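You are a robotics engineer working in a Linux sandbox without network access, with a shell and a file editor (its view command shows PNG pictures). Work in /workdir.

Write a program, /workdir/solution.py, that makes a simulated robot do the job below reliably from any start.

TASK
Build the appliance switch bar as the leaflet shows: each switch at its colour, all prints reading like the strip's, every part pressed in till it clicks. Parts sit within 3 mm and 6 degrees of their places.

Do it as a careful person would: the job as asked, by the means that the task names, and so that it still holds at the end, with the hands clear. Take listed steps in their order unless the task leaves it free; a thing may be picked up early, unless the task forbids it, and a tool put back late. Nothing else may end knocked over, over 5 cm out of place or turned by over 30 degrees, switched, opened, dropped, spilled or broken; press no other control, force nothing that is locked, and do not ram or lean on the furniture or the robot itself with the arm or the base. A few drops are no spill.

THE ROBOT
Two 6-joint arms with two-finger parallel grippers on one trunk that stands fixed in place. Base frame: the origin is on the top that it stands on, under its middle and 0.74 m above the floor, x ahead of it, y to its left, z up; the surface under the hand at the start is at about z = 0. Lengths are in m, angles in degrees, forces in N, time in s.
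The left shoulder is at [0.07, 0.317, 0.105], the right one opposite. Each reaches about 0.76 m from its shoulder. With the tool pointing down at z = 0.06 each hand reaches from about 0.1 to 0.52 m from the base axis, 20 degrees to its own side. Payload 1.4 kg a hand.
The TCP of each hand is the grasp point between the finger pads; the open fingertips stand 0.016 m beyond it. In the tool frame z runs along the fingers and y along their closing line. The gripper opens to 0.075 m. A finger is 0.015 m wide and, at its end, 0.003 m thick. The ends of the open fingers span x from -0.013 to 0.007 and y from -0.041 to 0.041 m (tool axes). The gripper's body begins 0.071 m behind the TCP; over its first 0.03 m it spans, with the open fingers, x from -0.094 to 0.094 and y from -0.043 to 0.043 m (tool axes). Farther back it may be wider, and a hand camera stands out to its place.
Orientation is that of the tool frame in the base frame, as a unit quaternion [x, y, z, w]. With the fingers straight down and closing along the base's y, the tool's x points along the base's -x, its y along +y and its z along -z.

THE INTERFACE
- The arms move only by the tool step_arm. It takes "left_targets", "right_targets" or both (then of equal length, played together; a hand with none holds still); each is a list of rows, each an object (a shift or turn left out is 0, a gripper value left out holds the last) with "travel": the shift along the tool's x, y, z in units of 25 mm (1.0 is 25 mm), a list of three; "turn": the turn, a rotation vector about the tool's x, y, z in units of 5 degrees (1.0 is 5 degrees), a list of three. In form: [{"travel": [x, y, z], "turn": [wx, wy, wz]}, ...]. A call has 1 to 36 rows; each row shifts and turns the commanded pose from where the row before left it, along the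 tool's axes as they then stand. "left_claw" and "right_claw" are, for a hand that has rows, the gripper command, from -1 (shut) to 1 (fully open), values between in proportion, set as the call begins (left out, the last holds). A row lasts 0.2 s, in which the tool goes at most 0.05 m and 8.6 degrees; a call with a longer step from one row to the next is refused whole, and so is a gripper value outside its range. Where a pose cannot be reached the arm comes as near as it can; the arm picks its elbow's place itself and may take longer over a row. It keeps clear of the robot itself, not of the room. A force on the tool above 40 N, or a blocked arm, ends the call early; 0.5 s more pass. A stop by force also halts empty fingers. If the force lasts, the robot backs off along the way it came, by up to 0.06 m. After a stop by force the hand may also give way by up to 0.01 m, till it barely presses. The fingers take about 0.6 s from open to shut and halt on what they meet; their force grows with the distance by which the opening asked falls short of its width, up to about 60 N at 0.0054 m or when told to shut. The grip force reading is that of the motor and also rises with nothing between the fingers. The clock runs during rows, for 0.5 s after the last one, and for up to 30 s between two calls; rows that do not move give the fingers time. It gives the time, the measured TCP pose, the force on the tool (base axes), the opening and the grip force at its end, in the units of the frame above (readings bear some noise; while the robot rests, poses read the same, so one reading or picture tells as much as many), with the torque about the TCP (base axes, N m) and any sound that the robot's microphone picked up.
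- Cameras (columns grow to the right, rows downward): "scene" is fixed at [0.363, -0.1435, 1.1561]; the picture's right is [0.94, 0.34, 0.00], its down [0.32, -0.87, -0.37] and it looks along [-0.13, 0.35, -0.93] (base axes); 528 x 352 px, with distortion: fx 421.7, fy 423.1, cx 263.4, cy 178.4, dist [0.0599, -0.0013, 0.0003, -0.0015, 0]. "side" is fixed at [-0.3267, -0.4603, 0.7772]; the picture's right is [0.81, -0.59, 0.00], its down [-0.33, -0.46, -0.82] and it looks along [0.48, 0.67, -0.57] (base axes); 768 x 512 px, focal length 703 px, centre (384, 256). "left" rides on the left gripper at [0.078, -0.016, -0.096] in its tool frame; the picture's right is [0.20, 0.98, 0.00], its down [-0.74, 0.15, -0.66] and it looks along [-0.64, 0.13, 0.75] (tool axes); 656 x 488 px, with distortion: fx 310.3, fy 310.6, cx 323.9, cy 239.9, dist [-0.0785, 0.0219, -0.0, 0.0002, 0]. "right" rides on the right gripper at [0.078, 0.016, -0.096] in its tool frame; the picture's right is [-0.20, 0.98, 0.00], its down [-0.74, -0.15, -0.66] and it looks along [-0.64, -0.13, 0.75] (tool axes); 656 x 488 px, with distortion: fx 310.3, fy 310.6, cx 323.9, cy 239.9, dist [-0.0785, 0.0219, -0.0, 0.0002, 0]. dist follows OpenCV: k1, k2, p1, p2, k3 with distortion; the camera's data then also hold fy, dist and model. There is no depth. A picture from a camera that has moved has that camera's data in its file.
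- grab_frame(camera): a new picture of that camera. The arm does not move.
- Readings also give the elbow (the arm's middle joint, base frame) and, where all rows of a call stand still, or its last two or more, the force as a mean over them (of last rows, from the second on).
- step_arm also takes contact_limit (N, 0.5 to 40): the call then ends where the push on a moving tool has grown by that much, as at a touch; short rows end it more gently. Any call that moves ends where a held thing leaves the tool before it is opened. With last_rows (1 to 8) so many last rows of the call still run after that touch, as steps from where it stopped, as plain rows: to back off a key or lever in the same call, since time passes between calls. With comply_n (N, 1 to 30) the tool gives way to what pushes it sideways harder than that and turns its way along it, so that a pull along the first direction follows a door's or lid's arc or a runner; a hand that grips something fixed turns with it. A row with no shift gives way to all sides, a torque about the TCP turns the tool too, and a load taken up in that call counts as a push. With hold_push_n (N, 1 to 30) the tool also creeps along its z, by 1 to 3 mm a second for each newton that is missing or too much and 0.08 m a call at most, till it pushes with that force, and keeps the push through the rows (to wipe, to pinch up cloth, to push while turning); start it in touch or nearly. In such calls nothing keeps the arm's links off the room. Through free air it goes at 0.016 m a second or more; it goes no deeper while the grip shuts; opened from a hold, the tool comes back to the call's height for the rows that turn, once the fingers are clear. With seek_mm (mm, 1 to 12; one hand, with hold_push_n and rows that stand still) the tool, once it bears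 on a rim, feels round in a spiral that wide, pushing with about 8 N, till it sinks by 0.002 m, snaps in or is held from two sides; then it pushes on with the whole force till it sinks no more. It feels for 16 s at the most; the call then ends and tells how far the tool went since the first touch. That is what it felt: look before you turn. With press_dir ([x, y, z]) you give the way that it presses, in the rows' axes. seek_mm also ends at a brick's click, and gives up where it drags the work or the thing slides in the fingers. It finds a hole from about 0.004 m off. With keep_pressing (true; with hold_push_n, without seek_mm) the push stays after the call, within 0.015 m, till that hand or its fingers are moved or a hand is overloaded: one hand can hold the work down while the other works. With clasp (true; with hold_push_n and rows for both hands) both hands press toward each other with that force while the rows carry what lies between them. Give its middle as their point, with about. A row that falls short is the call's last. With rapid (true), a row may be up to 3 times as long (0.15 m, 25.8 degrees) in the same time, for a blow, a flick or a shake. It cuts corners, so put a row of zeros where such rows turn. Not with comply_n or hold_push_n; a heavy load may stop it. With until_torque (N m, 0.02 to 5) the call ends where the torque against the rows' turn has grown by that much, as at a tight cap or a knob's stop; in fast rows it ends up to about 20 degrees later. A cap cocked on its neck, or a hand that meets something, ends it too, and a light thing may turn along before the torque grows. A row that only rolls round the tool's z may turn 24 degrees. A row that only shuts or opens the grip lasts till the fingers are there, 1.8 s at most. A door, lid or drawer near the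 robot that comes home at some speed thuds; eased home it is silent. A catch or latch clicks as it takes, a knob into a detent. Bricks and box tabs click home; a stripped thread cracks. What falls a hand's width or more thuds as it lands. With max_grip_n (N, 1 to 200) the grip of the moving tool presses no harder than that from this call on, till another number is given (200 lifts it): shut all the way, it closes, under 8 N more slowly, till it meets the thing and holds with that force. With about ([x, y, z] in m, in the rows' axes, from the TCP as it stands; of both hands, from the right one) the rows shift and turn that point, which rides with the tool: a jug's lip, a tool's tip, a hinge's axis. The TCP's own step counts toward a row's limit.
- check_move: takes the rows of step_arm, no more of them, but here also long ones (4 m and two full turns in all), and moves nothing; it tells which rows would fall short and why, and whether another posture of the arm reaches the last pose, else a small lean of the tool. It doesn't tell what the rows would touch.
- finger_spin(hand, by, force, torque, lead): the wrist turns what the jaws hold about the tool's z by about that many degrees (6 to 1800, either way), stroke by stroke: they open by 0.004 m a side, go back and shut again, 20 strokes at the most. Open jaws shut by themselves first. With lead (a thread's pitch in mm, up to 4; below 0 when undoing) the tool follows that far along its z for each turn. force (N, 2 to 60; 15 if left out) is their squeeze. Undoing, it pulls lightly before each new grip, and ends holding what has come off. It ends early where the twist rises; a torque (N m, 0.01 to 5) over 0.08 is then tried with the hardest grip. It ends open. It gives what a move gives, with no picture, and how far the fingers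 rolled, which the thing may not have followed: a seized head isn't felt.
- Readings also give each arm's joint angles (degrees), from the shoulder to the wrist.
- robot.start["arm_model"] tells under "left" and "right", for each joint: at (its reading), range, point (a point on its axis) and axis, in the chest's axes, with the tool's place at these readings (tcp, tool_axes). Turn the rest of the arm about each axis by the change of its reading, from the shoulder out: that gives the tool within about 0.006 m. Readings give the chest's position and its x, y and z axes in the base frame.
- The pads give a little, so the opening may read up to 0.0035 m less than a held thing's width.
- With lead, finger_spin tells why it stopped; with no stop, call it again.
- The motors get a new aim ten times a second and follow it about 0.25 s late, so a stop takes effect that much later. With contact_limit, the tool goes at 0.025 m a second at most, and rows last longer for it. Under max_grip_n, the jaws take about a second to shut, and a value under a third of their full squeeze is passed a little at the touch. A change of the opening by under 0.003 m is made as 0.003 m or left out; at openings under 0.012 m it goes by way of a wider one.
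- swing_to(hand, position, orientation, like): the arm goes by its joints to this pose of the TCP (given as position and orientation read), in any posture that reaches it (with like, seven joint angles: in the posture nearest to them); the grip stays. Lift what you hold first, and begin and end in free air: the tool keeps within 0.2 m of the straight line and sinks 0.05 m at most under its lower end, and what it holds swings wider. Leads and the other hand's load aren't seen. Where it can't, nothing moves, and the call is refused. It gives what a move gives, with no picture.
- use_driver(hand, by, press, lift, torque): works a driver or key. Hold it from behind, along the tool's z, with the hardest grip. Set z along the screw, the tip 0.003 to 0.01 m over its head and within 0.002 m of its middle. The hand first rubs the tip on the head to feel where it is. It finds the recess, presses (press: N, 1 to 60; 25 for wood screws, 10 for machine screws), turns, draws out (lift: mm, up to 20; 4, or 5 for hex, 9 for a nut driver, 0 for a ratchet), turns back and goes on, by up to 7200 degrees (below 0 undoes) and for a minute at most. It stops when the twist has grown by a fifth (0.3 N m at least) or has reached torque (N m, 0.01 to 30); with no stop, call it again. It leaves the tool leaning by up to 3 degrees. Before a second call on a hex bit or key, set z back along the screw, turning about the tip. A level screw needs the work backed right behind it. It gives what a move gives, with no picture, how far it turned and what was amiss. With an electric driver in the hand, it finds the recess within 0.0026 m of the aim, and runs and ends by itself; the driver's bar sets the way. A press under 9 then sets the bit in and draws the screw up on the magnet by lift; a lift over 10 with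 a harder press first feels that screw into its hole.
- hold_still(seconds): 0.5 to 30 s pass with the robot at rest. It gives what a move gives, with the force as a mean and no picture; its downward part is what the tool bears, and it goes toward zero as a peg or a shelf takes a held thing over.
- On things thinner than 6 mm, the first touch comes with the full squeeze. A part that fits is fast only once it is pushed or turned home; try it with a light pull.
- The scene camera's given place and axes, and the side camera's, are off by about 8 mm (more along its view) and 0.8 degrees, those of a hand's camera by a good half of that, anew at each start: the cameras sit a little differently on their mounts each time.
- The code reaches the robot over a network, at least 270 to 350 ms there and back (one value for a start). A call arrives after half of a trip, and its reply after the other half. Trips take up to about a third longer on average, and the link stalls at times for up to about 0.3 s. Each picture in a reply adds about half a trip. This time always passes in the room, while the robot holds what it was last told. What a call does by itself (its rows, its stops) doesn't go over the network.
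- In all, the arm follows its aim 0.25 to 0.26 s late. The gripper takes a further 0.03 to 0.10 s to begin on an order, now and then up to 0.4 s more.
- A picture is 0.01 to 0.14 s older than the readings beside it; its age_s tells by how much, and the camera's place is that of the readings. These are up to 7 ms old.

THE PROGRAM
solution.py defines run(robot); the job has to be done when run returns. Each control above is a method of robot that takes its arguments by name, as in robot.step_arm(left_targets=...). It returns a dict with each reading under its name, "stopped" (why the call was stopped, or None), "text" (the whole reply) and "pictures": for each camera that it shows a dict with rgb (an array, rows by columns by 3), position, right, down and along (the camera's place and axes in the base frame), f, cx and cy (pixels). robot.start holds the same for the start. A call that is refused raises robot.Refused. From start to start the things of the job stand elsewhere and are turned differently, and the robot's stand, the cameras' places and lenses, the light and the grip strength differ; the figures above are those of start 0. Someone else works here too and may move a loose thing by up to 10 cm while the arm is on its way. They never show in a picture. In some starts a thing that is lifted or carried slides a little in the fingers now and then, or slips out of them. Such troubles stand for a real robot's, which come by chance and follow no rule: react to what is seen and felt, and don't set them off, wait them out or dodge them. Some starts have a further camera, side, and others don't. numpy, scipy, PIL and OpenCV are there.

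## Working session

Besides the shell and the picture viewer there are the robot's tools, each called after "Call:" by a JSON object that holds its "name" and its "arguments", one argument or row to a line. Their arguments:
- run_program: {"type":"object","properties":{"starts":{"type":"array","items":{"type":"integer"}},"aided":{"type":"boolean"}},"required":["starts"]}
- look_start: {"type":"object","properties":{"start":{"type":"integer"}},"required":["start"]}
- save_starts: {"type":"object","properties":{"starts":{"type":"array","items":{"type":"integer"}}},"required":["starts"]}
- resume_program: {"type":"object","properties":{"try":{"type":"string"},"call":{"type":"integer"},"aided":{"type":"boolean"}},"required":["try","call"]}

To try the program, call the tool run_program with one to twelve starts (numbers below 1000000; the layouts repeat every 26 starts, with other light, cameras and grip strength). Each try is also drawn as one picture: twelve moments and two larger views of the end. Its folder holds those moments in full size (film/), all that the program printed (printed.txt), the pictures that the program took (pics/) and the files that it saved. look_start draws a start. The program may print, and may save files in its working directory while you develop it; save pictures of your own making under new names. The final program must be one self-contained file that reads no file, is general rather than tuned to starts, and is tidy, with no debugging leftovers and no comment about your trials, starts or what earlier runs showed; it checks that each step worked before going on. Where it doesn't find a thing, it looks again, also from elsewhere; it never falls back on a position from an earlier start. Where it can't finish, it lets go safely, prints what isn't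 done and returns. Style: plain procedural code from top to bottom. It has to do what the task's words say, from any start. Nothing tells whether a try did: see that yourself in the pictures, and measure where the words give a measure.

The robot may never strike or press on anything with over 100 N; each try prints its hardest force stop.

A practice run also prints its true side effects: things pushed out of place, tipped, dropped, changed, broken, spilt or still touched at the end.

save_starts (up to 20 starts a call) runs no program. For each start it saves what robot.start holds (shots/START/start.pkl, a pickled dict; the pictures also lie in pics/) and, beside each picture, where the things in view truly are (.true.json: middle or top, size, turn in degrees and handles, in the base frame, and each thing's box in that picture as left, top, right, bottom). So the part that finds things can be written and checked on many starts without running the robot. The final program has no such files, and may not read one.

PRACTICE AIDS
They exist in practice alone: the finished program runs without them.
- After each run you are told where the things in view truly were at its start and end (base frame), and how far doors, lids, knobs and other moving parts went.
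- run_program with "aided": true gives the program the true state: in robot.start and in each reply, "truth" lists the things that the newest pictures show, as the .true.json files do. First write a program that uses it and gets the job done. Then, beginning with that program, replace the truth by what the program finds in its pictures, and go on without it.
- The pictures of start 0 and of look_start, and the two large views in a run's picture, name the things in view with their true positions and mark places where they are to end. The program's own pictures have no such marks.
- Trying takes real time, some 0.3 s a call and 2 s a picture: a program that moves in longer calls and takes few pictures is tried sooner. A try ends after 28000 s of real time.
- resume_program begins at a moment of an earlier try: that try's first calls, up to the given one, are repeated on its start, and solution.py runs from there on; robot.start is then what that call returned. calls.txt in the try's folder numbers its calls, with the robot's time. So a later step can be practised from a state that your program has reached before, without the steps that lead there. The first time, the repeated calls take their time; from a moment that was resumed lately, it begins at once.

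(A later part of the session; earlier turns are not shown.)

```bash
cd /workdir; cat src/2_arm.py
```

```text
# ---------------------------------------------------------------- the arms

LIMITS = np.array([(-140, 140), (-86, 116), (4, 173), (-86.5, 86.5), (-86, 86), (-116, 116)])
FRICTION = np.array([0.3, 0.6, 0.5, 0.32, 0.4, 0.32])  # how far each joint trails its command
EFFORT = np.array([1.2, 1.2, 1, 0.8, 0.7, 0.6])
FOLDED = np.array([0, -15, 100, 80, 0, 0.0])
DOWN = turn("y", 180)
# How large an arm's errors may be: joint offsets, sag, stand, tool and link lengths.
ERROR_SIZES = np.r_[1, 1, 1, 3, 1.5, 2.5, 0.5, 0.7, 1.2, 0.3, 0.7, 0.3, 20, 20, 6, 0.6, 0.6, 1.5,
                    1, 1, 1, 0.2, 0.2, 0.2, 1.5, 1.5, 1.5]


def chain(q, longer=(0, 0, 0)):
    """Upper arm, forearm, wrist and tool in the frame of the arm's foot."""
    upper = turn("z", q[..., 0]) @ shift(20, 0, 0) @ turn("y", q[..., 1])
    fore = upper @ shift(0, 0, 264 + longer[0]) @ turn("y", q[..., 2])
    wrist = fore @ shift(-60, 0, 245 + longer[1]) @ turn("y", q[..., 3])
    tool = wrist @ shift(0, 0, 74 + longer[2]) @ turn("x", q[..., 4]) @ turn("z", q[..., 5]) @ shift(44, 0, 166.2)
    return upper, fore, wrist, tool


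def unchain(tool):
    """The joint angles for a pose in the frame of the arm's foot; past reach, the elbow leaves its range."""
    x, y, z = np.moveaxis((tool @ [-44, 0, -166.2, 1])[..., :3], -1, 0)
    swing = np.degrees(np.arctan2(y, x))
    axes = turn("z", -swing) @ tool
    pitch = np.arctan2(axes[..., 0, 2], axes[..., 2, 2]) % (2 * np.pi)
    yaw, roll = -np.arcsin(np.clip(axes[..., 1, 2], -1, 1)), np.arctan2(axes[..., 1, 0], axes[..., 1, 1])
    out, up, fore = np.hypot(x, y) - 20 - 74 * np.sin(pitch), z - 74 * np.cos(pitch), np.hypot(60, 245)
    cosine = (out ** 2 + up ** 2 - 264 ** 2 - fore ** 2) / (2 * 264 * fore)
    bend = np.arccos(np.clip(cosine, -1, 1))
    shoulder = np.arctan2(out, up) - np.arctan2(fore * np.sin(bend), 264 + fore * np.cos(bend))
    elbow = np.where(cosine < 0.985, bend + np.arctan2(60, 245), 0)
    return np.stack([swing, *np.degrees([shoulder, elbow, pitch - shoulder - elbow, yaw, roll])], -1)


def links(hand, q, errors=None):
    """Where the links truly are, in the bar's frame, when the joints read q."""
    errors = hand.errors if errors is None else errors
    angles = np.radians(np.moveaxis(q, -1, 0))
    upper, fore, pitch = np.cumsum(angles[1:4], 0)
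    on_wrist = np.sin(pitch) / 2
    on_elbow = on_wrist + 0.84 * np.sin(fore - 0.24)
    loads = np.stack([on_elbow + 0.88 * np.sin(upper), on_elbow, on_wrist, np.cos(angles[5]),
                      np.sin(angles[4]), np.sin(angles[5])], -1)
    sag = (loads * errors[6:12]) @ np.eye(6)[[1, 2, 3, 3, 4, 4]]
    *arm, tool = (hand.stand @ twist(errors[12:18]) @ link for link in chain(q + errors[:6] + sag, errors[24:]))
    return *arm, tool @ twist(errors[18:24])


def tool_at(hand, q):
    return links(hand, q)[3]


def joints_for(hand, tool):
    """The joint readings that truly bring the tool to this pose."""
    to_foot = inv(hand.stand @ twist(hand.errors[12:18]))
    ideal = unchain(to_foot @ tool)
    q = ideal - hand.errors[:6]
    for _ in range(2):
        q = q + np.clip(ideal - unchain(to_foot @ tool_at(hand, q)), -3, 3)
    return np.where(ideal[..., 2:3] > 0, q, 999)


def slack(q):
    """Degrees left to the nearest joint limit."""
    return np.minimum(q - LIMITS[:, 0], LIMITS[:, 1] - q).min(-1)


def sensitivity(hand, q):
    """How the tool's pose, in its own axes, changes with each of the arm's errors."""
    nudged = [links(hand, q, hand.errors + step)[3] for step in np.eye(len(ERROR_SIZES)) * 0.01]
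    return untwist(inv(tool_at(hand, q)) @ np.array(nudged)).T / 0.01


def learn(hand, q, tool, noise):
    """Kalman update of the arm's errors from a sighting of the tool's true pose."""
    before = hand.errors
    for _ in range(2):
        slope = sensitivity(hand, q)
        gain = hand.doubt @ slope.T @ inv(slope @ hand.doubt @ slope.T + noise)
        hand.errors = before + gain @ (untwist(inv(tool_at(hand, q)) @ tool) + slope @ (hand.errors - before))
    hand.doubt = hand.doubt - gain @ slope @ hand.doubt


def set_up_hand(name):
    side = 1 if name == "left" else -1
    foot = np.add(job.reading["arm_model"][name]["point"][0], job.reading["chest position"]) * 1000
    foot = shift(foot[0], foot[1], job.reading["chest position"][2] * 1000)
    mount = shift(78, -16 * side, -96.8)
    mount[:3, :3] = Rotation.from_matrix(np.transpose(
        [(0.2025 * side, 0.9793, 0), (-0.7387, 0.153 * side, -0.6565), (-0.643, 0.133 * side, 0.7543)])).as_matrix()
    job.hands[name] = Record(name=name, side=side, foot=foot, stand=foot, mount=mount, errors=0 * ERROR_SIZES,
                             doubt=np.diag(ERROR_SIZES ** 2), calibrated=False, anchored=False, held=None, grip=None,
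                             aside=np.r_[75 if name == "left" else 0, FOLDED[1:]],
                             barred=np.full((1, 6), 999.0), trail=np.zeros((0, 6)))


def take_reading(reading):
    job.reading = reading
    heard = str(reading.get("heard"))
    job.clicks += heard.count("snap") + heard.count("click") - heard.count("pop")
    for hand in job.hands.values():
        hand.read = shift(*np.multiply(reading[hand.name + "_position"], 1000))
        hand.read[:3, :3] = Rotation.from_quat(reading[hand.name + "_orientation"]).as_matrix()
        hand.q = unchain(inv(hand.foot) @ hand.read)
        hand.width = reading[hand.name + "_gripper_width"] * 1000
    return reading


# ---------------------------------------------------------------- keeping clear

# A finger's sections: z, back, front and thickness.
FINGER = np.array([(16, -5, 7.6, 2.8), (-12, -28.5, 7.8, 7.5), (-38, -55, 8, 18), (-50, -88, 8, 23), (-62, -90, 9, 25)])


def gripper_solids(width):
    pieces = [taper((b0, f0, 0, t0, z0), (b1, f1, 0, t1, z1))
              for (z0, b0, f0, t0), (z1, b1, f1, t1) in zip(FINGER, FINGER[1:])]
    finger = np.array(pieces) + (0, width / 2, 0)
    return np.r_[finger, finger * (1, -1, 1), [block(-94, 12, -62, 62, -100, -61)]]


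def gripper_balls(hand, width):
    """Balls (x, y, z, radius) in the tool's frame that cover fingers, body and camera."""
    balls = []
    for z in (16, 12, 7, 2, -3, -7, -12, -22, -34, -44, -51, -60):
        back, front, thick = (np.interp(-z, -FINGER[:, 0], FINGER[:, k]) for k in (1, 2, 3))
        section = [(front, 0), (front, thick), (back, 0), (back - (z < -50), thick * (0.6 if z > -40 else 0.95)), ((back + front) / 2, thick * 0.8)][:4 + (z < -5)]
        balls += [(x, side * (width / 2 + y), z, (16 - z) / 30) for x, y in section for side in (-1, 1)]
    balls += [(x, y, -84, 17) for x in (-79, -42, -2) for y in (-35, 0, 35)]
    balls += [(-44, 0, z, 42) for z in (-120, -150, -180)]
    balls += [(*hand.mount[:3, 3] + (4, 0, -5), 23), (45, -10 * hand.side, -108, 14), (15, -5 * hand.side, -112, 14)]
    return np.array(balls)


def arm_solids(hand, q):
    """Foot, upper arm, forearm and wrist."""
    upper, fore, wrist, _ = links(hand, q)
    foot = hand.stand @ twist(hand.errors[12:18])
    return [carry(foot, block(-38, 38, -102, 102, -105, -100)), *carry(foot, np.array(drum(46, -105, -45, 3))),
            carry(foot @ turn("z", q[0]), block(-40, 58, -42, 42, -45, 40)), carry(upper, block(-34, 34, -36, 36, 0, 305)),
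            carry(fore, block(-95, 35, -40, 40, -35, 280)), carry(wrist, block(-105, 40, -45, 45, -40, 180))]


def surroundings(hand, but=None):
    """All solids that the hand could meet while the other arm is aside, except one part and its own arm."""
    other = job.hands["right" if hand.name == "left" else "left"]
    mast = carry(hand.stand @ inv(hand.foot), block(-48, 48, -48, 48, 0, 800))
    solids = [*BAR.solids, *RACK, *FURNITURE, mast, *arm_solids(other, other.aside),
              carry(tool_at(other, other.aside), block(-100, 105, -70, 70, -130, 25))]
    for part in job.parts:
        if part is not but and part is not hand.held:
            solids += list(carry(part.pose, SHAPES[part.kind].hull))
    return solids


def clearance(hand, q, planes, width, load=None):
    """For each posture, the least gap from the hand (with the load's points) and arm to everything else."""
    upper, fore, wrist, tool = links(hand, q)
    balls = gripper_balls(hand, width)
    if load is not None:
        balls = np.r_[balls, np.c_[load, np.zeros(len(load))]]
    hand_points = carry(tool, balls[:, :3])
    arm_points = [carry(wrist, [(0, 0, 0), (-50, 0, 35), (-68, 0, 74)]), carry(fore, [(-60, 0, z) for z in (40, 110, 180)]),
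                  carry(upper, [(0, 0, 264)])]
    points = np.concatenate([hand_points, *arm_points], 1)
    radii = np.r_[balls[:, 3], 45, 42, 46, 45, 42, 42, 55]
    gaps = np.minimum(distance(planes, points.reshape(-1, 3)).reshape(len(q), -1), points[..., 2]) - radii
    foot = hand.stand @ twist(hand.errors[12:18])
    on_foot, on_arm = carry(inv(foot), hand_points), carry(inv(upper), hand_points)
    to_foot = np.maximum(norm(on_foot[..., :2], axis=2) - 46, on_foot[..., 2] + 20)
    on_arm[..., 2] -= np.clip(on_arm[..., 2], 0, 264)
    to_arm = np.maximum(norm(on_arm[..., ::2], axis=2) - 35, np.abs(on_arm[..., 1]) - 42)
    to_barred = 3 * (norm((q[:, None] - hand.barred) * (1, 1, 1, 1, 0.7, 0.3), axis=2) - 7)
    return np.c_[gaps, np.minimum(to_foot, to_arm) - balls[:, 3], to_barred].min(1)


def load_points(hand):
    return None if hand.held is None else carry(hand.grip, SHAPES[hand.held.kind].skin)


# ---------------------------------------------------------------- moving

def hover_over(tool):
    """Back from a pose, half way between straight up and straight back."""
    away = (0, 0, 1) - tool[..., :3, 2]
    return shift(*np.moveaxis(45 * away / norm(away, axis=-1, keepdims=True), -1, 0)) @ tool


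def claw_for(width):
    return float(np.clip(width / 37.5 - 1, -1, 1))


def anchor(hand):
    """Makes the commanded pose known, which it is not at the start or after a stop."""
    if not hand.anchored:
        hand.aim, hand.lean = np.clip(hand.q, LIMITS[:, 0], LIMITS[:, 1]), np.zeros(6)
        hand.command = hand.foot @ chain(hand.aim)[3]
        try:
            take_reading(job.robot.swing_to(hand=hand.name, position=(hand.command[:3, 3] / 1000).tolist(),
                                            orientation=Rotation.from_matrix(hand.command[:3, :3]).as_quat().tolist(),
                                            like=list(job.reading[hand.name + "_joint angles"])))
            hand.anchored = True
        except job.robot.Refused:
            hand.anchored = False


def targets(hand, commands):
    """The rows that lead from the first of some commanded poses through the others."""
    rows = untwist(inv(commands[:-1]) @ np.array(commands[1:]))
    return {hand.name + "_targets": [{"travel": (row[:3] / 25).tolist(), "turn": (row[3:] / 5).tolist()} for row in rows]}


def step(hand, commands, claw=None, **options):
    if claw is not None:
        options[hand.name + "_claw"] = claw
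    try:
        reading = take_reading(job.robot.step_arm(**targets(hand, commands), **options))
    except job.robot.Refused as refusal:
        hand.anchored = False
        raise Trouble("a move was refused: %s" % refusal)
    if reading["stopped"] or "out of reach" in reading["text"]:
        hand.anchored = False
    return reading


def first_refused(hand, postures):
    """The first posture on the way through these that the robot would not take, or None."""
    corners = np.r_[[hand.aim], postures]
    along = np.r_[0, np.cumsum(norm(np.diff(corners, axis=0), axis=1) + 0.01)]
    marks = np.sort(np.r_[along[1:], np.linspace(0, along[-1], 37 - len(postures))[1:-1]])
    q = np.transpose([np.interp(marks, along, joint) for joint in corners.T])
    try:
        text = job.robot.check_move(**targets(hand, [hand.command, *hand.foot @ chain(q)[3]]))["text"]
    except job.robot.Refused:
        return None
    refused = re.search(r"fall short: row (\d+)", text)
    return q[int(refused[1]) - 1] if refused else None


def follow(hand, postures, pace=1.0, claw=None):
    """Moves the joints through the postures, leading each by its friction and easing in and out."""
    anchor(hand)
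    commands = [hand.command]
    for q in postures:
        start = hand.aim + hand.lean * FRICTION
        hand.lean = np.where(np.abs(q - hand.aim) > 0.04, np.sign(q - hand.aim), hand.lean)
        hand.aim = q
        path = hand.foot @ chain(np.linspace(start, q + hand.lean * FRICTION, 9))[3]
        pieces = untwist(inv(path[:-1]) @ path[1:])
        length = 8 * max(norm(pieces[:, :3], axis=1).max() / (46 * pace), norm(pieces[:, 3:], axis=1).max() / 8)
        share = np.r_[0.5, np.ones(int(np.ceil(length)) - 1), 0.35, 0.15] if length > 0.5 else np.ones(1)
        share = (np.cumsum(share) / share.sum())[:, None]
        commands += list(hand.foot @ chain(start + share * (q + hand.lean * FRICTION - start))[3])
    hand.command = commands[-1]
    for first in range(0, len(commands) - 1, 36):
        reading = step(hand, commands[first:first + 37], claw)
        if reading["stopped"]:
            raise Trouble("the arm was stopped: %s" % reading["stopped"])
        if "out of reach" in reading["text"] and np.abs(hand.q - hand.aim).max() > 4:
            raise Trouble("the arm fell short")


def glide(hand, tool, pace=0.5, claw=None):
    """A short straight move of the tool."""
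    anchor(hand)
    start = tool_at(hand, hand.aim)
    way = untwist(inv(start) @ tool)
    pieces = int(norm(way[:3]) // 35) + 1
    postures = joints_for(hand, start @ twist(np.outer(np.arange(1, pieces + 1) / pieces, way)))
    if slack(postures).min() < -4:
        raise Trouble("a pose is out of reach")
    follow(hand, np.clip(postures, LIMITS[:, 0] - 0.8, LIMITS[:, 1] + 0.8), pace, claw)


def nudge(hand, point, offset, roll=0):
    """Shifts a point of the tool by a small offset, using the joints that follow small steps best."""
    joints = [1, 3, 4]
    q = hand.aim + np.eye(6)[5] * (roll if abs(roll) > 0.08 else 0)
    tools = tool_at(hand, q + np.r_[np.zeros((1, 6)), np.eye(6)[joints] * 0.01])
    offset = offset - carry(tools[0], point) + carry(tool_at(hand, hand.aim), point)
    slope = (carry(tools[1:], [point])[:, 0] - carry(tools[0], point)).T / 0.01
    change = np.linalg.solve(slope.T @ slope + 0.05 * np.eye(3), slope.T @ offset)
    change[np.abs(change) * norm(slope, axis=0) < (0.5, 0.15, 0.15)] = 0
    q[joints] += np.clip(change, -2, 2)
    follow(hand, [np.clip(q, LIMITS[:, 0] - 0.8, LIMITS[:, 1] + 0.8)])


def settle(hand, tool, within):
    """Trims the tool's position by the readings."""
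    for _ in range(3):
        offset = tool[:3, 3] - tool_at(hand, hand.q)[:3, 3]
        if norm(offset) < within or norm(offset) > 7:
            break
        nudge(hand, (0, 0, 0), offset)
    return norm(tool[:3, 3] - tool_at(hand, hand.q)[:3, 3])


def clear_route(hand, goal, width, margin, extra):
    """The shortest way to a posture over up to two stops that keeps the margin, except near its ends."""
    planes, load = faces(surroundings(hand)), load_points(hand)
    ends = np.array([hand.aim, goal])
    tools = tool_at(hand, ends)
    room = clearance(hand, ends, planes, width, load)
    lifted = joints_for(hand, np.concatenate([raised(tools, height) for height in (25, 55, 90)]))
    folded = np.where([1, 0, 0, 0, 0, 1], ends, FOLDED)
    stops = np.r_[lifted, hand.trail[-4:], folded, (ends + folded) / 2, [(ends.mean(0) + folded.mean(0) * share) / (1 + share) for share in (0.3, 1)]]
    stops = np.r_[stops, stops[job.random.integers(6, len(stops), extra)] + job.random.normal(0, 10 + extra / 8, (extra, 6))]
    stops = np.r_[ends, stops[slack(stops) > 0]]
    checked = {}

    def clear(a, b):
        if (a, b) not in checked:
            q = np.linspace(stops[a], stops[b], int(norm((stops[a] - stops[b]) * EFFORT) / 2.5) + 3)
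            away = norm(tool_at(hand, q)[:, None, :3, 3] - tools[:, :3, 3], axis=2)
            needed = np.minimum((room - 1.5 + away / 5).min(1), margin)
            checked[a, b] = (clearance(hand, q, planes, width, load) >= needed).all()
        return checked[a, b]

    between = range(2, len(stops))
    lengths = norm((stops[:, None] - stops) * EFFORT, axis=2) + 10
    routes = [(0, 1)] + [(0, a, 1) for a in between] + [(0, a, b, 1) for a in between for b in between if a != b]
    for route in sorted(routes, key=lambda route: lengths[route[:-1], route[1:]].sum()):
        legs = list(zip(route, route[1:]))
        if all(clear(a, b) for a, b in [legs[0], legs[-1]] + legs):
            return stops[list(route[1:])]
    return None


def travel(hand, goal, width=None, then=()):
    """Goes to a posture by a clear way, if the robot would go on from there to some others, and sets the fingers."""
    anchor(hand)
    tries = [(16, 24), (16, 90), (8, 90), (4, 150)]
    for _ in range(8):
        route = clear_route(hand, goal, max(width or 0, hand.width), *tries[0])
        if route is None:
            tries = tries[1:] or tries
            continue
        refused = first_refused(hand, [*route, *then])
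        if refused is None:
            hand.trail = np.r_[hand.trail, route]
            follow(hand, route, claw=None if width is None else claw_for(width))
            if np.abs(hand.q - goal).max() > 6:
                hand.anchored = False
                raise Trouble("the arm did not arrive")
            return
        dbg('  REFUSED', refused.round(), 'goal', goal.round())
        hand.barred = np.r_[hand.barred, [refused]]
        if min(norm(refused - end) for end in (goal, *then)) < 12:
            break
    hand.barred = np.r_[hand.barred, [goal]] if len(tries) > 1 else hand.barred
    raise Trouble("no clear way for the arm")


def approach(hand, tool, width=None):
    """Goes to the hover pose that belongs to a pose of the tool."""
    above, there = joints_for(hand, np.array([hover_over(tool), tool]))
    travel(hand, above, width, [np.clip(there, LIMITS[:, 0], LIMITS[:, 1])])
```

```bash
cd /workdir; cat src/3_vision.py
```

```text
# ---------------------------------------------------------------- fitting shapes to pictures

def make_view(picture, camera=None):
    """An undistorted picture with its camera's pose and maps of its edges by direction."""
    lens = np.array([(picture["f"], 0, picture["cx"]), (0, picture.get("fy", picture["f"]), picture["cy"]), (0, 0, 1)])
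    size = picture["rgb"].shape[1::-1]
    maps = cv2.initUndistortRectifyMap(lens, np.array(picture.get("dist", np.zeros(5)), float), None, lens, size, cv2.CV_32F)
    rgb = cv2.remap(picture["rgb"].astype(np.float32), *maps, cv2.INTER_CUBIC, borderMode=cv2.BORDER_REPLICATE)
    rgb = cv2.GaussianBlur(np.clip(rgb, 0, 255), (0, 0), 0.6)
    if camera is None:
        camera = shift(*np.multiply(picture["position"], 1000))
        camera[:3, :3] = Rotation.from_matrix(np.transpose([picture[k] for k in ("right", "down", "along")])).as_matrix()
    return Record(rgb=rgb, lens=lens, size=np.array(size), camera=camera, screens=[], edge_maps={})


def edge_maps(view, blur):
    if 0 not in view.edge_maps:
        soft = cv2.GaussianBlur(np.sqrt(view.rgb + 8), (0, 0), 0.7)
        dx, dy = (cv2.Sobel(soft, cv2.CV_32F, k, 1 - k, scale=1 / 8) for k in (1, 0))
        xx, xy, yy = ((a * b).sum(2) for a, b in ((dx, dx), (dx, dy), (dy, dy)))
        strength, angle = (xx + yy) / (xx + yy + 0.12), np.arctan2(2 * xy, xx - yy)
        view.edge_maps[0] = [strength * np.maximum(np.cos(angle - np.float32(k * np.pi / 4)), 0) ** 2 for k in range(8)]
    if blur not in view.edge_maps:
        kernel = cv2.getStructuringElement(cv2.MORPH_ELLIPSE, (blur | 1, blur | 1))
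        maps = np.array([cv2.GaussianBlur(cv2.dilate(one, kernel), (0, 0), blur / 2) for one in view.edge_maps[0]])
        maps -= 0.6 * maps.mean(0)
        maps[:, [0, -1]] = maps[:, :, [0, -1]] = 0
        view.edge_maps[blur] = maps
    return view.edge_maps[blur]


def project(view, points, pose=np.eye(4)):
    seen = carry(inv(view.camera) @ pose, points) @ view.lens.T
    return seen[..., :2] / np.maximum(seen[..., 2:], 1e-3)


def in_frame(view, pixels, border):
    return ((pixels > border) & (pixels < view.size - 1 - border)).all(-1)


def colours_at(view, pixels):
    pixels = np.atleast_3d(pixels.astype(np.float32)).reshape(len(pixels), -1, 2)
    return cv2.remap(view.rgb, pixels, None, cv2.INTER_LINEAR, borderMode=cv2.BORDER_REPLICATE)


def visible_edges(view, shape, pose, screens=None):
    """The shape's edge points that can be seen, with the edges' normals in the picture."""
    pixels = project(view, shape.points, pose)
    along = project(view, shape.points + shape.directions, pose) - pixels
    length = norm(along, axis=1)
    shown = in_frame(view, pixels, 4) & (length > 0.15)
    if shape.planes is not None:
        shown[shown] = ~hidden(shape.planes, shape.points[shown], (inv(pose) @ view.camera)[:3, 3])
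    if screens is not None:
        shown[shown] = ~hidden(screens, carry(pose, shape.points[shown]), view.camera[:3, 3])
    return shape.points[shown], along[shown, ::-1] * (-1, 1) / length[shown, None]


def rate(view, shape, poses, blur, screens=None, most=160):
    """How well each of some like poses of the shape lies on the picture's edges."""
    points, normals = visible_edges(view, shape, poses[0], screens)
    if len(points) < 12:
        return np.zeros(len(poses))
    every = len(points) // most + 1
    layer = np.round(np.arctan2(normals[::every, 1], normals[::every, 0]) * 8 / np.pi).astype(int) % 8
    x, y = np.moveaxis(np.clip(project(view, points[::every], poses) + 0.5, 0, view.size - 1).astype(int), -1, 0)
    return edge_maps(view, blur)[layer, y, x].mean(1)


def edge_offsets(view, pixels, normals, reach):
    """How far along its normal the picture has an edge for each pixel, and how far to trust it."""
    steps = np.arange(-reach - 2.0, reach + 3)
    across = pixels[:, None] + steps[:, None] * normals[:, None]
    profile = sum(colours_at(view, across + k * normals[:, None, ::-1] * (-1, 1)) for k in (-2, 0, 2)) / 3
    slope = norm(profile[:, 2:] - profile[:, :-2], axis=2) / 2
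    middle = slope[:, 1:-1]
    contrast = middle / np.sqrt(profile[:, 2:-2].mean(2) / 128 + 0.15)
    peaks = (middle >= slope[:, :-2]) & (middle > slope[:, 2:]) & (contrast > 4.5)
    merit = peaks * np.sqrt(contrast) * np.exp(-(steps[2:-2] / reach) ** 2)
    row, best = np.arange(len(pixels)), merit.argmax(1)
    a, b, c = (slope[row, best + k] for k in range(3))
    trust = peaks[row, best] * np.minimum(1, contrast[row, best] / 16)
    return np.where(trust > 0, steps[best + 2] + 0.5 * (a - c) / np.minimum(a - 2 * b + c, -1e-6), 0), trust


def align(view, shape, pose, pivot, doubt, screens=None, move=np.zeros(6), reaches=(6, 4, 3, 2, 2)):
    """Moves the shape about the pivot, within the doubt, till its edges lie on the picture's."""
    local, prior = inv(pivot) @ pose, np.diag(1 / np.square(doubt))
    for reach in reaches:
        points, normals = visible_edges(view, shape, pivot @ twist(move) @ local, screens)
        if len(points) < 12:
            return Record(pose=pose, score=0, count=0)
        pixels = project(view, points, pivot @ twist(move) @ local)
        offsets, trust = edge_offsets(view, pixels, normals, reach)
        nudged = project(view, points, pivot @ twist(move + np.eye(6) * 0.01) @ local)
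        slope = ((nudged - pixels) * normals).sum(2).T / 0.01
        change = np.zeros(6)
        for _ in range(4):
            misses = offsets - slope @ change
            weights = trust / (1 + (misses * 4 / reach) ** 2) ** 2 * 4 / reach ** 2
            knowledge = slope.T @ (slope * weights[:, None])
            change = np.linalg.solve(knowledge + prior, slope.T @ (weights * offsets) - prior @ move)
        move = move + change
    hits = (trust > 0) & (np.abs(misses) < 0.8)
    return Record(pose=pivot @ twist(move) @ local, score=hits.mean(), count=len(points), move=move, knowledge=knowledge)


def fit(view, shape, pose, pivot, doubt, screens=None, enough=0.7, tries=3):
    """Like align, but if that fails it searches the whole doubt from coarse to fine."""
    doubt = np.array(doubt, float)
    best = align(view, shape, pose, pivot, doubt, screens)
    for _ in range(tries):
        if best.score >= enough:
            break
        moves = np.zeros((1, 6))
        for blur, share in ((9, 1), (5, 0.4), (3, 0.15)):
            moves = np.r_[moves, moves[job.random.integers(len(moves), size=2500)] + job.random.normal(size=(2500, 6)) * doubt * share]
            moves = moves[np.argsort(-rate(view, shape, pivot @ twist(moves) @ inv(pivot) @ pose, blur, screens))[:12]]
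        for move in moves[[0, 5]]:
            best = max(best, align(view, shape, pose, pivot, doubt, screens, move), key=lambda result: result.score)
    return best


def calibrate_mount(hand, view):
    """Finds where the camera sits on the gripper from the edges of the fingers."""
    edges = []
    for side, corners in ((-1, [(7.44, 2.83, 15.96), (6.8, 0, 15.96), (7.57, 7.74, -11.82), (7.62, 21.11, -44),
                                (-4.98, -0.4, 14.61), (-45.9, 2.05, -32)]),
                          (1, [(7.77, 2.69, 15.7), (6.78, 0, 15.7), (8.08, 7.29, -11.96), (8.21, 22.11, -48),
                               (-4.59, -0.38, 14.54), (-45.5, 1.83, -32)])):
        corners = (np.array(corners) + (0, hand.width / 2, 0)) * (1, side * hand.side, 1)
        edges += list(corners[[(0, 2), (2, 3), (0, 1), (4, 5)], :])
    points, directions = spread_along(edges, 1)
    fingers = Record(points=points, directions=directions, planes=None)
    view.camera = hand.mount
    result = fit(view, fingers, np.eye(4), shift(*hand.mount[:3, 3]), (5, 5, 5, 0.3, 0.3, 0.3), enough=0.9)
    if result.score > 0.6:
        hand.mount = inv(result.pose) @ hand.mount
    return result.score > 0.6


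def built_shape():
    """The bar with all that has been fitted to it so far."""
    pieces = [(BAR, np.eye(4))] + [(SHAPES[part.kind], part.pose) for part in job.parts if part.fitted and part.kind != "grommet"]
    return Record(points=np.concatenate([carry(pose, shape.points) for shape, pose in pieces]),
                  directions=np.concatenate([shape.directions @ pose[:3, :3].T for shape, pose in pieces]),
                  planes=faces(np.concatenate([carry(pose, shape.solids) for shape, pose in pieces])))


def look(hand):
    """A picture from the hand, placed by the bar where that is in sight, else by the arm's model."""
    picture = job.robot.grab_frame(camera=hand.name)["pictures"][hand.name]
    tool = tool_at(hand, hand.q)
    view = make_view(picture, tool @ hand.mount)
    gripper = list(gripper_solids(hand.width))
    held = [] if hand.held is None else list(carry(hand.grip, SHAPES[hand.held.kind].solids))
    screens = faces([*carry(tool, np.array(gripper + held)), *arm_solids(hand, hand.q)[:-2], *FURNITURE])
    slope = sensitivity(hand, hand.q)
    floor = np.array([0.45, 0.45, 0.45, 0.17, 0.17, 0.17])
    doubt = np.sqrt(np.diag(slope @ hand.doubt @ slope.T) + 4 * floor ** 2)
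    bar = built_shape()
    view.placed = False
    if len(visible_edges(view, bar, np.eye(4), screens)[0]) > 70:
        result = fit(view, bar, np.eye(4), tool, doubt, screens, 0.65, 2 if hand.calibrated else 10)
        view.placed = result.score > (0.5 if hand.calibrated else 0.62) and result.count > 70
        if view.placed:
            tool = inv(result.pose) @ tool
            learn(hand, hand.q, tool, np.diag(floor ** 2) + 4 * inv(result.knowledge + np.eye(6) * 1e-3))
    view.hand, view.tool, view.camera = hand, tool, tool @ hand.mount
    view.bias = inv(tool) @ tool_at(hand, hand.q)
    if hand.held is not None:
        hand.held.pose = tool @ hand.grip
    view.screens = [*carry(tool, np.array(gripper)), *arm_solids(hand, hand.q)[:-2]]
    view.doubt = np.where(view.placed, floor * 2, doubt)
    if view.placed:
        read_strip(view)
    return view


def search_bar(view):
    """Likely poses of the bar on the bench, in the frame that the view's camera is given in."""
    places = lattice(np.arange(120, 460, 6), np.arange(-150, 520, 6))
    places = places[np.argsort(norm(places - places.mean(0), axis=1))]
    blur = 3 if view.camera[2, 3] > 600 else 9
    board = np.r_[lattice((-150, -138, 138, 150), (-30, 0, 30), [18]), lattice(np.arange(-120, 121, 40), [45], [18])]
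    guesses = []
    for angle in np.arange(-126, -53, 4):
        poses = shift(*places.T, 0) @ turn("z", angle)
        poses = poses[in_frame(view, project(view, poses[:, :3, 3]), 20)]
        if len(poses):
            red, green, _ = np.moveaxis(colours_at(view, project(view, board, poses)), -1, 0)
            scores = rate(view, BAR, poses, blur) * (red > 1.13 * green).mean(1)
            guesses += [(scores[k], poses[k]) for k in np.argsort(-scores)[:40:10]]
    guesses.sort(key=lambda guess: -guess[0])
    doubt = (8, 8, 8, 1, 1, 3) if blur == 3 else (15, 15, 12, 4, 4, 4)
    results = [fit(view, BAR, pose, pose, doubt, tries=int(blur > 3)) for score, pose in guesses[:12] if score > 0.6 * guesses[0][0]]
    return max(results, key=lambda result: result.score, default=Record(score=0))


# ---------------------------------------------------------------- recognising the parts

LEGIBLE = 1000  # the evidence for a module's kind once its print has been read


def hue_name(colours):
    """The rocker colour of each pixel, or "" where it is too pale or too dark for one."""
    hue, saturation, value = cv2.cvtColor(np.float32(colours).reshape(-1, 1, 3) / 255, cv2.COLOR_RGB2HSV)[:, 0].T
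    names = np.select([(hue < 14) | (hue > 330), (hue > 38) & (hue < 66) & (saturation > 0.6),
                       (hue > 112) & (hue < 170) & (saturation > 0.42), (hue > 195) & (hue < 250)], COLOURS, "")
    return np.where((saturation > 0.33) & (saturation * value > 0.1), names, "")


def commonest_hue(colours, share):
    names = hue_name(colours)
    best = max(COLOURS, key=lambda name: (names == name).sum())
    return best if (names == best).mean() > share else "fuse"


def read_print(view, pose, kind):
    """1 where the module's print (a word over a bar) is upright, -1 where it is upside down, 0 where it is not legible."""
    patch = lattice(np.arange(-7.5, 7.6, 0.5), np.arange(-13, 13.1, 0.5), [FLANGE + (0.25 if kind == "fuse" else 3)])
    grey = colours_at(view, project(view, patch, pose)).mean(2).reshape(31, 53) * (-1 if kind == "yellow" else 1)
    x, y = np.abs(patch[:, 0]).reshape(31, 53)[4:-4, 4:-4], patch[:, 1].reshape(31, 53)[4:-4, 4:-4]
    if kind == "fuse":
        ink = 1.0 * (x < 5.8) * (np.abs(y - 6.4) < 2.3) + (x < 4.8) * (np.abs(y + 7.5) < 0.9)
    else:
        ink = 0.4 * (np.abs(y - 6.3) < 1.7) + (x < 3.6) * (np.abs(y + 7.6) < 1.4)
    grey, *prints = (cv2.GaussianBlur(one, (0, 0), 1) - cv2.GaussianBlur(one, (0, 1), 7)
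                     for one in map(np.float32, (grey, ink, ink[:, ::-1])))
    upright, reverse = (cv2.matchTemplate(grey, one, cv2.TM_CCOEFF_NORMED).max() for one in prints)
    return np.sign(upright - reverse) * (max(upright, reverse) > 0.82 and abs(upright - reverse) > 0.1)


def read_module(view, part, screens):
    """Reads a module's colour and which way its print runs. Glare hides colours, so the lack of one counts for little."""
    eye = (inv(part.pose) @ view.camera)[:3, 3]
    face = lattice(np.arange(-7.5, 8), np.arange(-12.5, 13), [FLANGE + 1.5])
    rim = np.r_[lattice([-9.6, 9.6], np.arange(-12.5, 13), [FLANGE + 1.7]), lattice(np.arange(-7.5, 8), [-14.3, 14.3], [FLANGE + 1.7])]
    outward = np.where(np.abs(rim[:, 0]) > 9, np.sign(rim[:, 0]) * eye[0], np.sign(rim[:, 1]) * eye[1])
    points, facing = np.r_[face, rim], np.r_[np.full(len(face), eye[2] - FLANGE), 2 * outward] / norm(eye)
    pixels = project(view, points, part.pose)
    shown = (facing > 0.25) & in_frame(view, pixels, 2) & ~hidden(SHAPES["module"].planes, points, eye, 0.6)
    shown &= ~hidden(screens, carry(part.pose, points), view.camera[:3, 3], 1)
    area = facing[shown].sum() * (view.lens[0, 0] / norm(eye)) ** 2
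    if area < 25:
        return
    kind = commonest_hue(colours_at(view, pixels[shown]), 0.35)
    way = read_print(view, part.pose, kind) if shown[:len(face)].mean() > 0.85 and area > 150 else 0
    evidence = LEGIBLE if way else min(area, 600) if kind != "fuse" else 25 * (area > 250)
    if evidence > 0.7 * part.evidence:
        part.kind, part.evidence = kind, evidence
    if way < 0:
        part.pose = part.pose @ turn("z", 180)


def read_strip(view):
    """Notes the colour of the strip's mark at each slot that is in full view; a fuse has none."""
    screens = screens_for(view)
    for x, votes in zip(SLOTS, job.strip):
        points = lattice(x + np.arange(-8, 9, 4), (-38, -35.5), [18.2])
        pixels = project(view, points)
        if in_frame(view, pixels, 4).all() and not hidden(screens, points, view.camera[:3, 3]).any():
            votes.append(commonest_hue(colours_at(view, pixels), 0.5))


def screens_for(view, part=None):
    others = [carry(other.pose, SHAPES[other.kind].solids) for other in job.parts if other is not part]
    return faces([*view.screens, *BAR.solids, *FURNITURE, *(solid for solids in others for solid in solids)])


def is_bench(colours):
    """The bench is a pale green."""
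    red, green, blue = np.moveaxis(np.log(colours + 6), -1, 0)
    greenness = green - (red + blue) / 2
    return (greenness > 0.075) & (greenness < 0.5) & (red - green < 0.04)


def looks_right(view, kind, pose, screens):
    """Whether the picture has the part's colour where its top would be: white, or black for a grommet."""
    if kind in FRAMES:
        return True
    solids = carry(pose, SHAPES[kind].solids)
    quads = sides(solids[:2])[faces(solids[:2])[..., 2].T > 0.6]
    rims = np.concatenate([quads, (quads + np.roll(quads, 1, 1)) / 2], 1)
    points = (0.86 * rims + 0.14 * rims.mean(1, keepdims=True)).reshape(-1, 3)
    points = points[in_frame(view, project(view, points), 2) & ~hidden(np.concatenate([screens, faces(solids)], 1), points, view.camera[:3, 3])]
    everything = view.rgb[::8, ::8].reshape(-1, 3)
    if len(points) < 3 or not is_bench(everything).any():
        return False
    colours = colours_at(view, project(view, points))[:, 0]
    brightness = np.percentile(colours.mean(1), 65) / np.median(everything[is_bench(everything)].mean(1))
    return is_bench(colours).mean() < 0.6 and (brightness < 0.88) == (kind == "grommet")


def at_rest(part):
    """The part's pose, set down on the bench if it is close to a way of resting there."""
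    for rest in MODULE_RESTS if part.kind in MODULES else GROMMET_RESTS if part.kind == "grommet" else ():
        for up in (rest[2, :3], rest[2, :3] * (-1, -1, 1)):
            if up @ part.pose[2, :3] > 0.99 and abs(part.pose[2, 3] - rest[2, 3]) < 4:
                pose = part.pose @ twist(np.r_[0, 0, 0, np.degrees(np.cross(up, part.pose[2, :3]))])
                return raised(pose, rest[2, 3] - pose[2, 3])
    return part.pose


def refit(view, part, share=0.65):
    """Looks for the part close to where it was. Gives True, False, or None if that place is out of sight."""
    shape, screens = SHAPES[part.kind], screens_for(view, part)
    whole = (~hidden(shape.planes, shape.points, (inv(part.pose) @ view.camera)[:3, 3])).sum()
    if len(visible_edges(view, shape, part.pose, screens)[0]) < whole * (0.3 if part.kind in FRAMES else share):
        return None
    result = fit(view, shape, at_rest(part), shift(*part.pose[:3, 3]), np.hypot((2.5, 2.5, 1, 1, 1, 4), view.doubt), screens, 0.68, 2)
    if result.score < 0.52 or not looks_right(view, part.kind, result.pose, screens):
        return False
    part.pose, part.score = result.pose, result.score
    if part.kind in MODULES:
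        read_module(view, part, screens)
    return True


def new_part(kind, pose, score):
    return Record(kind=kind, pose=pose, score=score, fitted=False, evidence=0, failures=0)


def identify(view, place):
    """The module or grommet that lies about this place, or None."""
    screens = screens_for(view)
    offsets = lattice(np.arange(-18, 19, 3), np.arange(-18, 19, 3))
    offsets = offsets[np.argsort(norm(offsets, axis=1))] + place
    blur = 3 if norm(view.camera[:3, 3] - (*place, 0)) > 230 else 5
    guesses = []
    for kind, rests in (("module", MODULE_RESTS), ("grommet", GROMMET_RESTS)):
        for rest in rests:
            lying = abs(rest[2, 2]) < 0.9
            middle = shift(*-carry(rest, (0, 0, -5 * (kind == "module")))[:2], 0) @ rest
            found = []
            for angle in range(0, 360 if lying else 180 if kind == "module" else 1, 10):
                poses = shift(*offsets.T, 0) @ turn("z", angle) @ middle
                scores = rate(view, SHAPES[kind], poses, blur, most=70)
                found.append((scores.max(), poses[scores.argmax()]))
            found.sort(key=lambda guess: -guess[0])
            guesses += [(kind, pose) for _, pose in found[:5 if rest is ON_SIDE else 2]]
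    best = None
    for kind, pose in guesses:
        result = align(view, SHAPES[kind], pose, shift(*pose[:3, 3]), np.hypot((4, 4, 1, 1, 1, 8), view.doubt), screens)
        if result.score > (0.55 if best is None else best.score) and result.count > 30 and looks_right(view, kind, result.pose, screens):
            best = new_part(kind, result.pose, result.score)
    if best is not None and best.kind == "module":
        read_module(view, best, screens)
    return best


def in_plain_sight(view, points):
    rays = view.camera[:3, 3] - points
    return (in_frame(view, project(view, points), 22) & (norm(rays, axis=1) < 400) & (rays[:, 2] > 0.55 * norm(rays, axis=1))
            & ~hidden(faces(view.screens), points, view.camera[:3, 3], 7))


def forget(part):
    job.parts = [other for other in job.parts if other is not part]


def search_frame(view, kind):
    """The grid or the plate, wherever it lies in this view, or None."""
    shape, screens = SHAPES[kind], screens_for(view)
    places = lattice(np.arange(BENCH[0] + 100, BENCH[1] - 100, 5), np.arange(-150, BENCH[3], 5), (0, 12, 30, BOX_TOP))
    places = places[in_frame(view, project(view, places), 0) & (norm(places - view.camera[:3, 3], axis=1) < 380)]
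    places = places[np.argsort(norm(project(view, places) - view.size / 2, axis=1))]
    guesses = []
    for angle in range(-90, 90, 4) if len(places) else ():
        poses = shift(*places.T) @ turn("z", angle)
        scores = rate(view, shape, poses, 9, most=60)
        guesses += [(scores[k], poses[k]) for k in np.argsort(-scores)[:24:8]]
    guesses.sort(key=lambda guess: -guess[0])
    results = [fit(view, shape, pose, pose, (6, 6, 8, 4, 4, 3), screens, tries=1) for _, pose in guesses[:12]]
    best = max((result for result in results if result.count > 90), key=lambda result: result.score, default=None)
    return new_part(kind, best.pose, best.score) if best is not None and best.score > 0.68 else None


def notice(view, but=None):
    """Brings the list of loose parts up to date with what this view shows."""
    for part in [part for part in job.parts if not part.fitted and part is not view.hand.held and part is not but]:
        if in_plain_sight(view, part.pose[None, :3, 3])[0] and refit(view, part) is False and part.kind not in FRAMES:
            forget(part)
    for kind in set(FRAMES) - {part.kind for part in job.parts}:
        job.parts += filter(None, [search_frame(view, kind)])
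    pixels = lattice(np.arange(3, view.size[0], 4), np.arange(3, view.size[1], 4))
    pixels = pixels[~is_bench(colours_at(view, pixels)[:, 0])]
    rays = np.c_[pixels, np.ones(len(pixels))] @ (view.camera[:3, :3] @ inv(view.lens)).T
    eye = view.camera[:3, 3]
    rays = rays[rays[:, 2] < -0.5 * norm(rays, axis=1)]
    points = eye + rays * (12 - eye[2]) / rays[:, 2:]
    points = points[is_over_bench(points) & (norm(points - eye, axis=1) < 420)]
    held = [carry(part.pose, solid) for part in job.parts if part is view.hand.held for solid in SHAPES[part.kind].hull]
    known = faces([*view.screens, *held, *surroundings(view.hand)])
    on_bench = eye + (points - eye) * (eye[2] - 1) / (eye[2] - 12)
    points = points[~hidden(known, on_bench, eye, 3)]
    for _ in range(8):
        if len(points) < 8:
            break
        areas = (4 * norm(points - eye, axis=1) / view.lens[0, 0]) ** 2
        near = norm(points[::3, None] - points, axis=2) < 20
        if (near @ areas).max() < 130:
            break
        place = points[near[(near @ areas).argmax()]].mean(0)
        part = identify(view, place[:2])
        if part is not None and is_over_bench(part.pose[:3, 3], 15) and all(
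                norm(part.pose[:3, 3] - other.pose[:3, 3]) > 18 for other in job.parts):
            job.parts.append(part)
            points = points[~hidden(faces(carry(part.pose, SHAPES[part.kind].hull)), points, eye, 4)]
        points = points[norm(points - place, axis=1) > 22]
```

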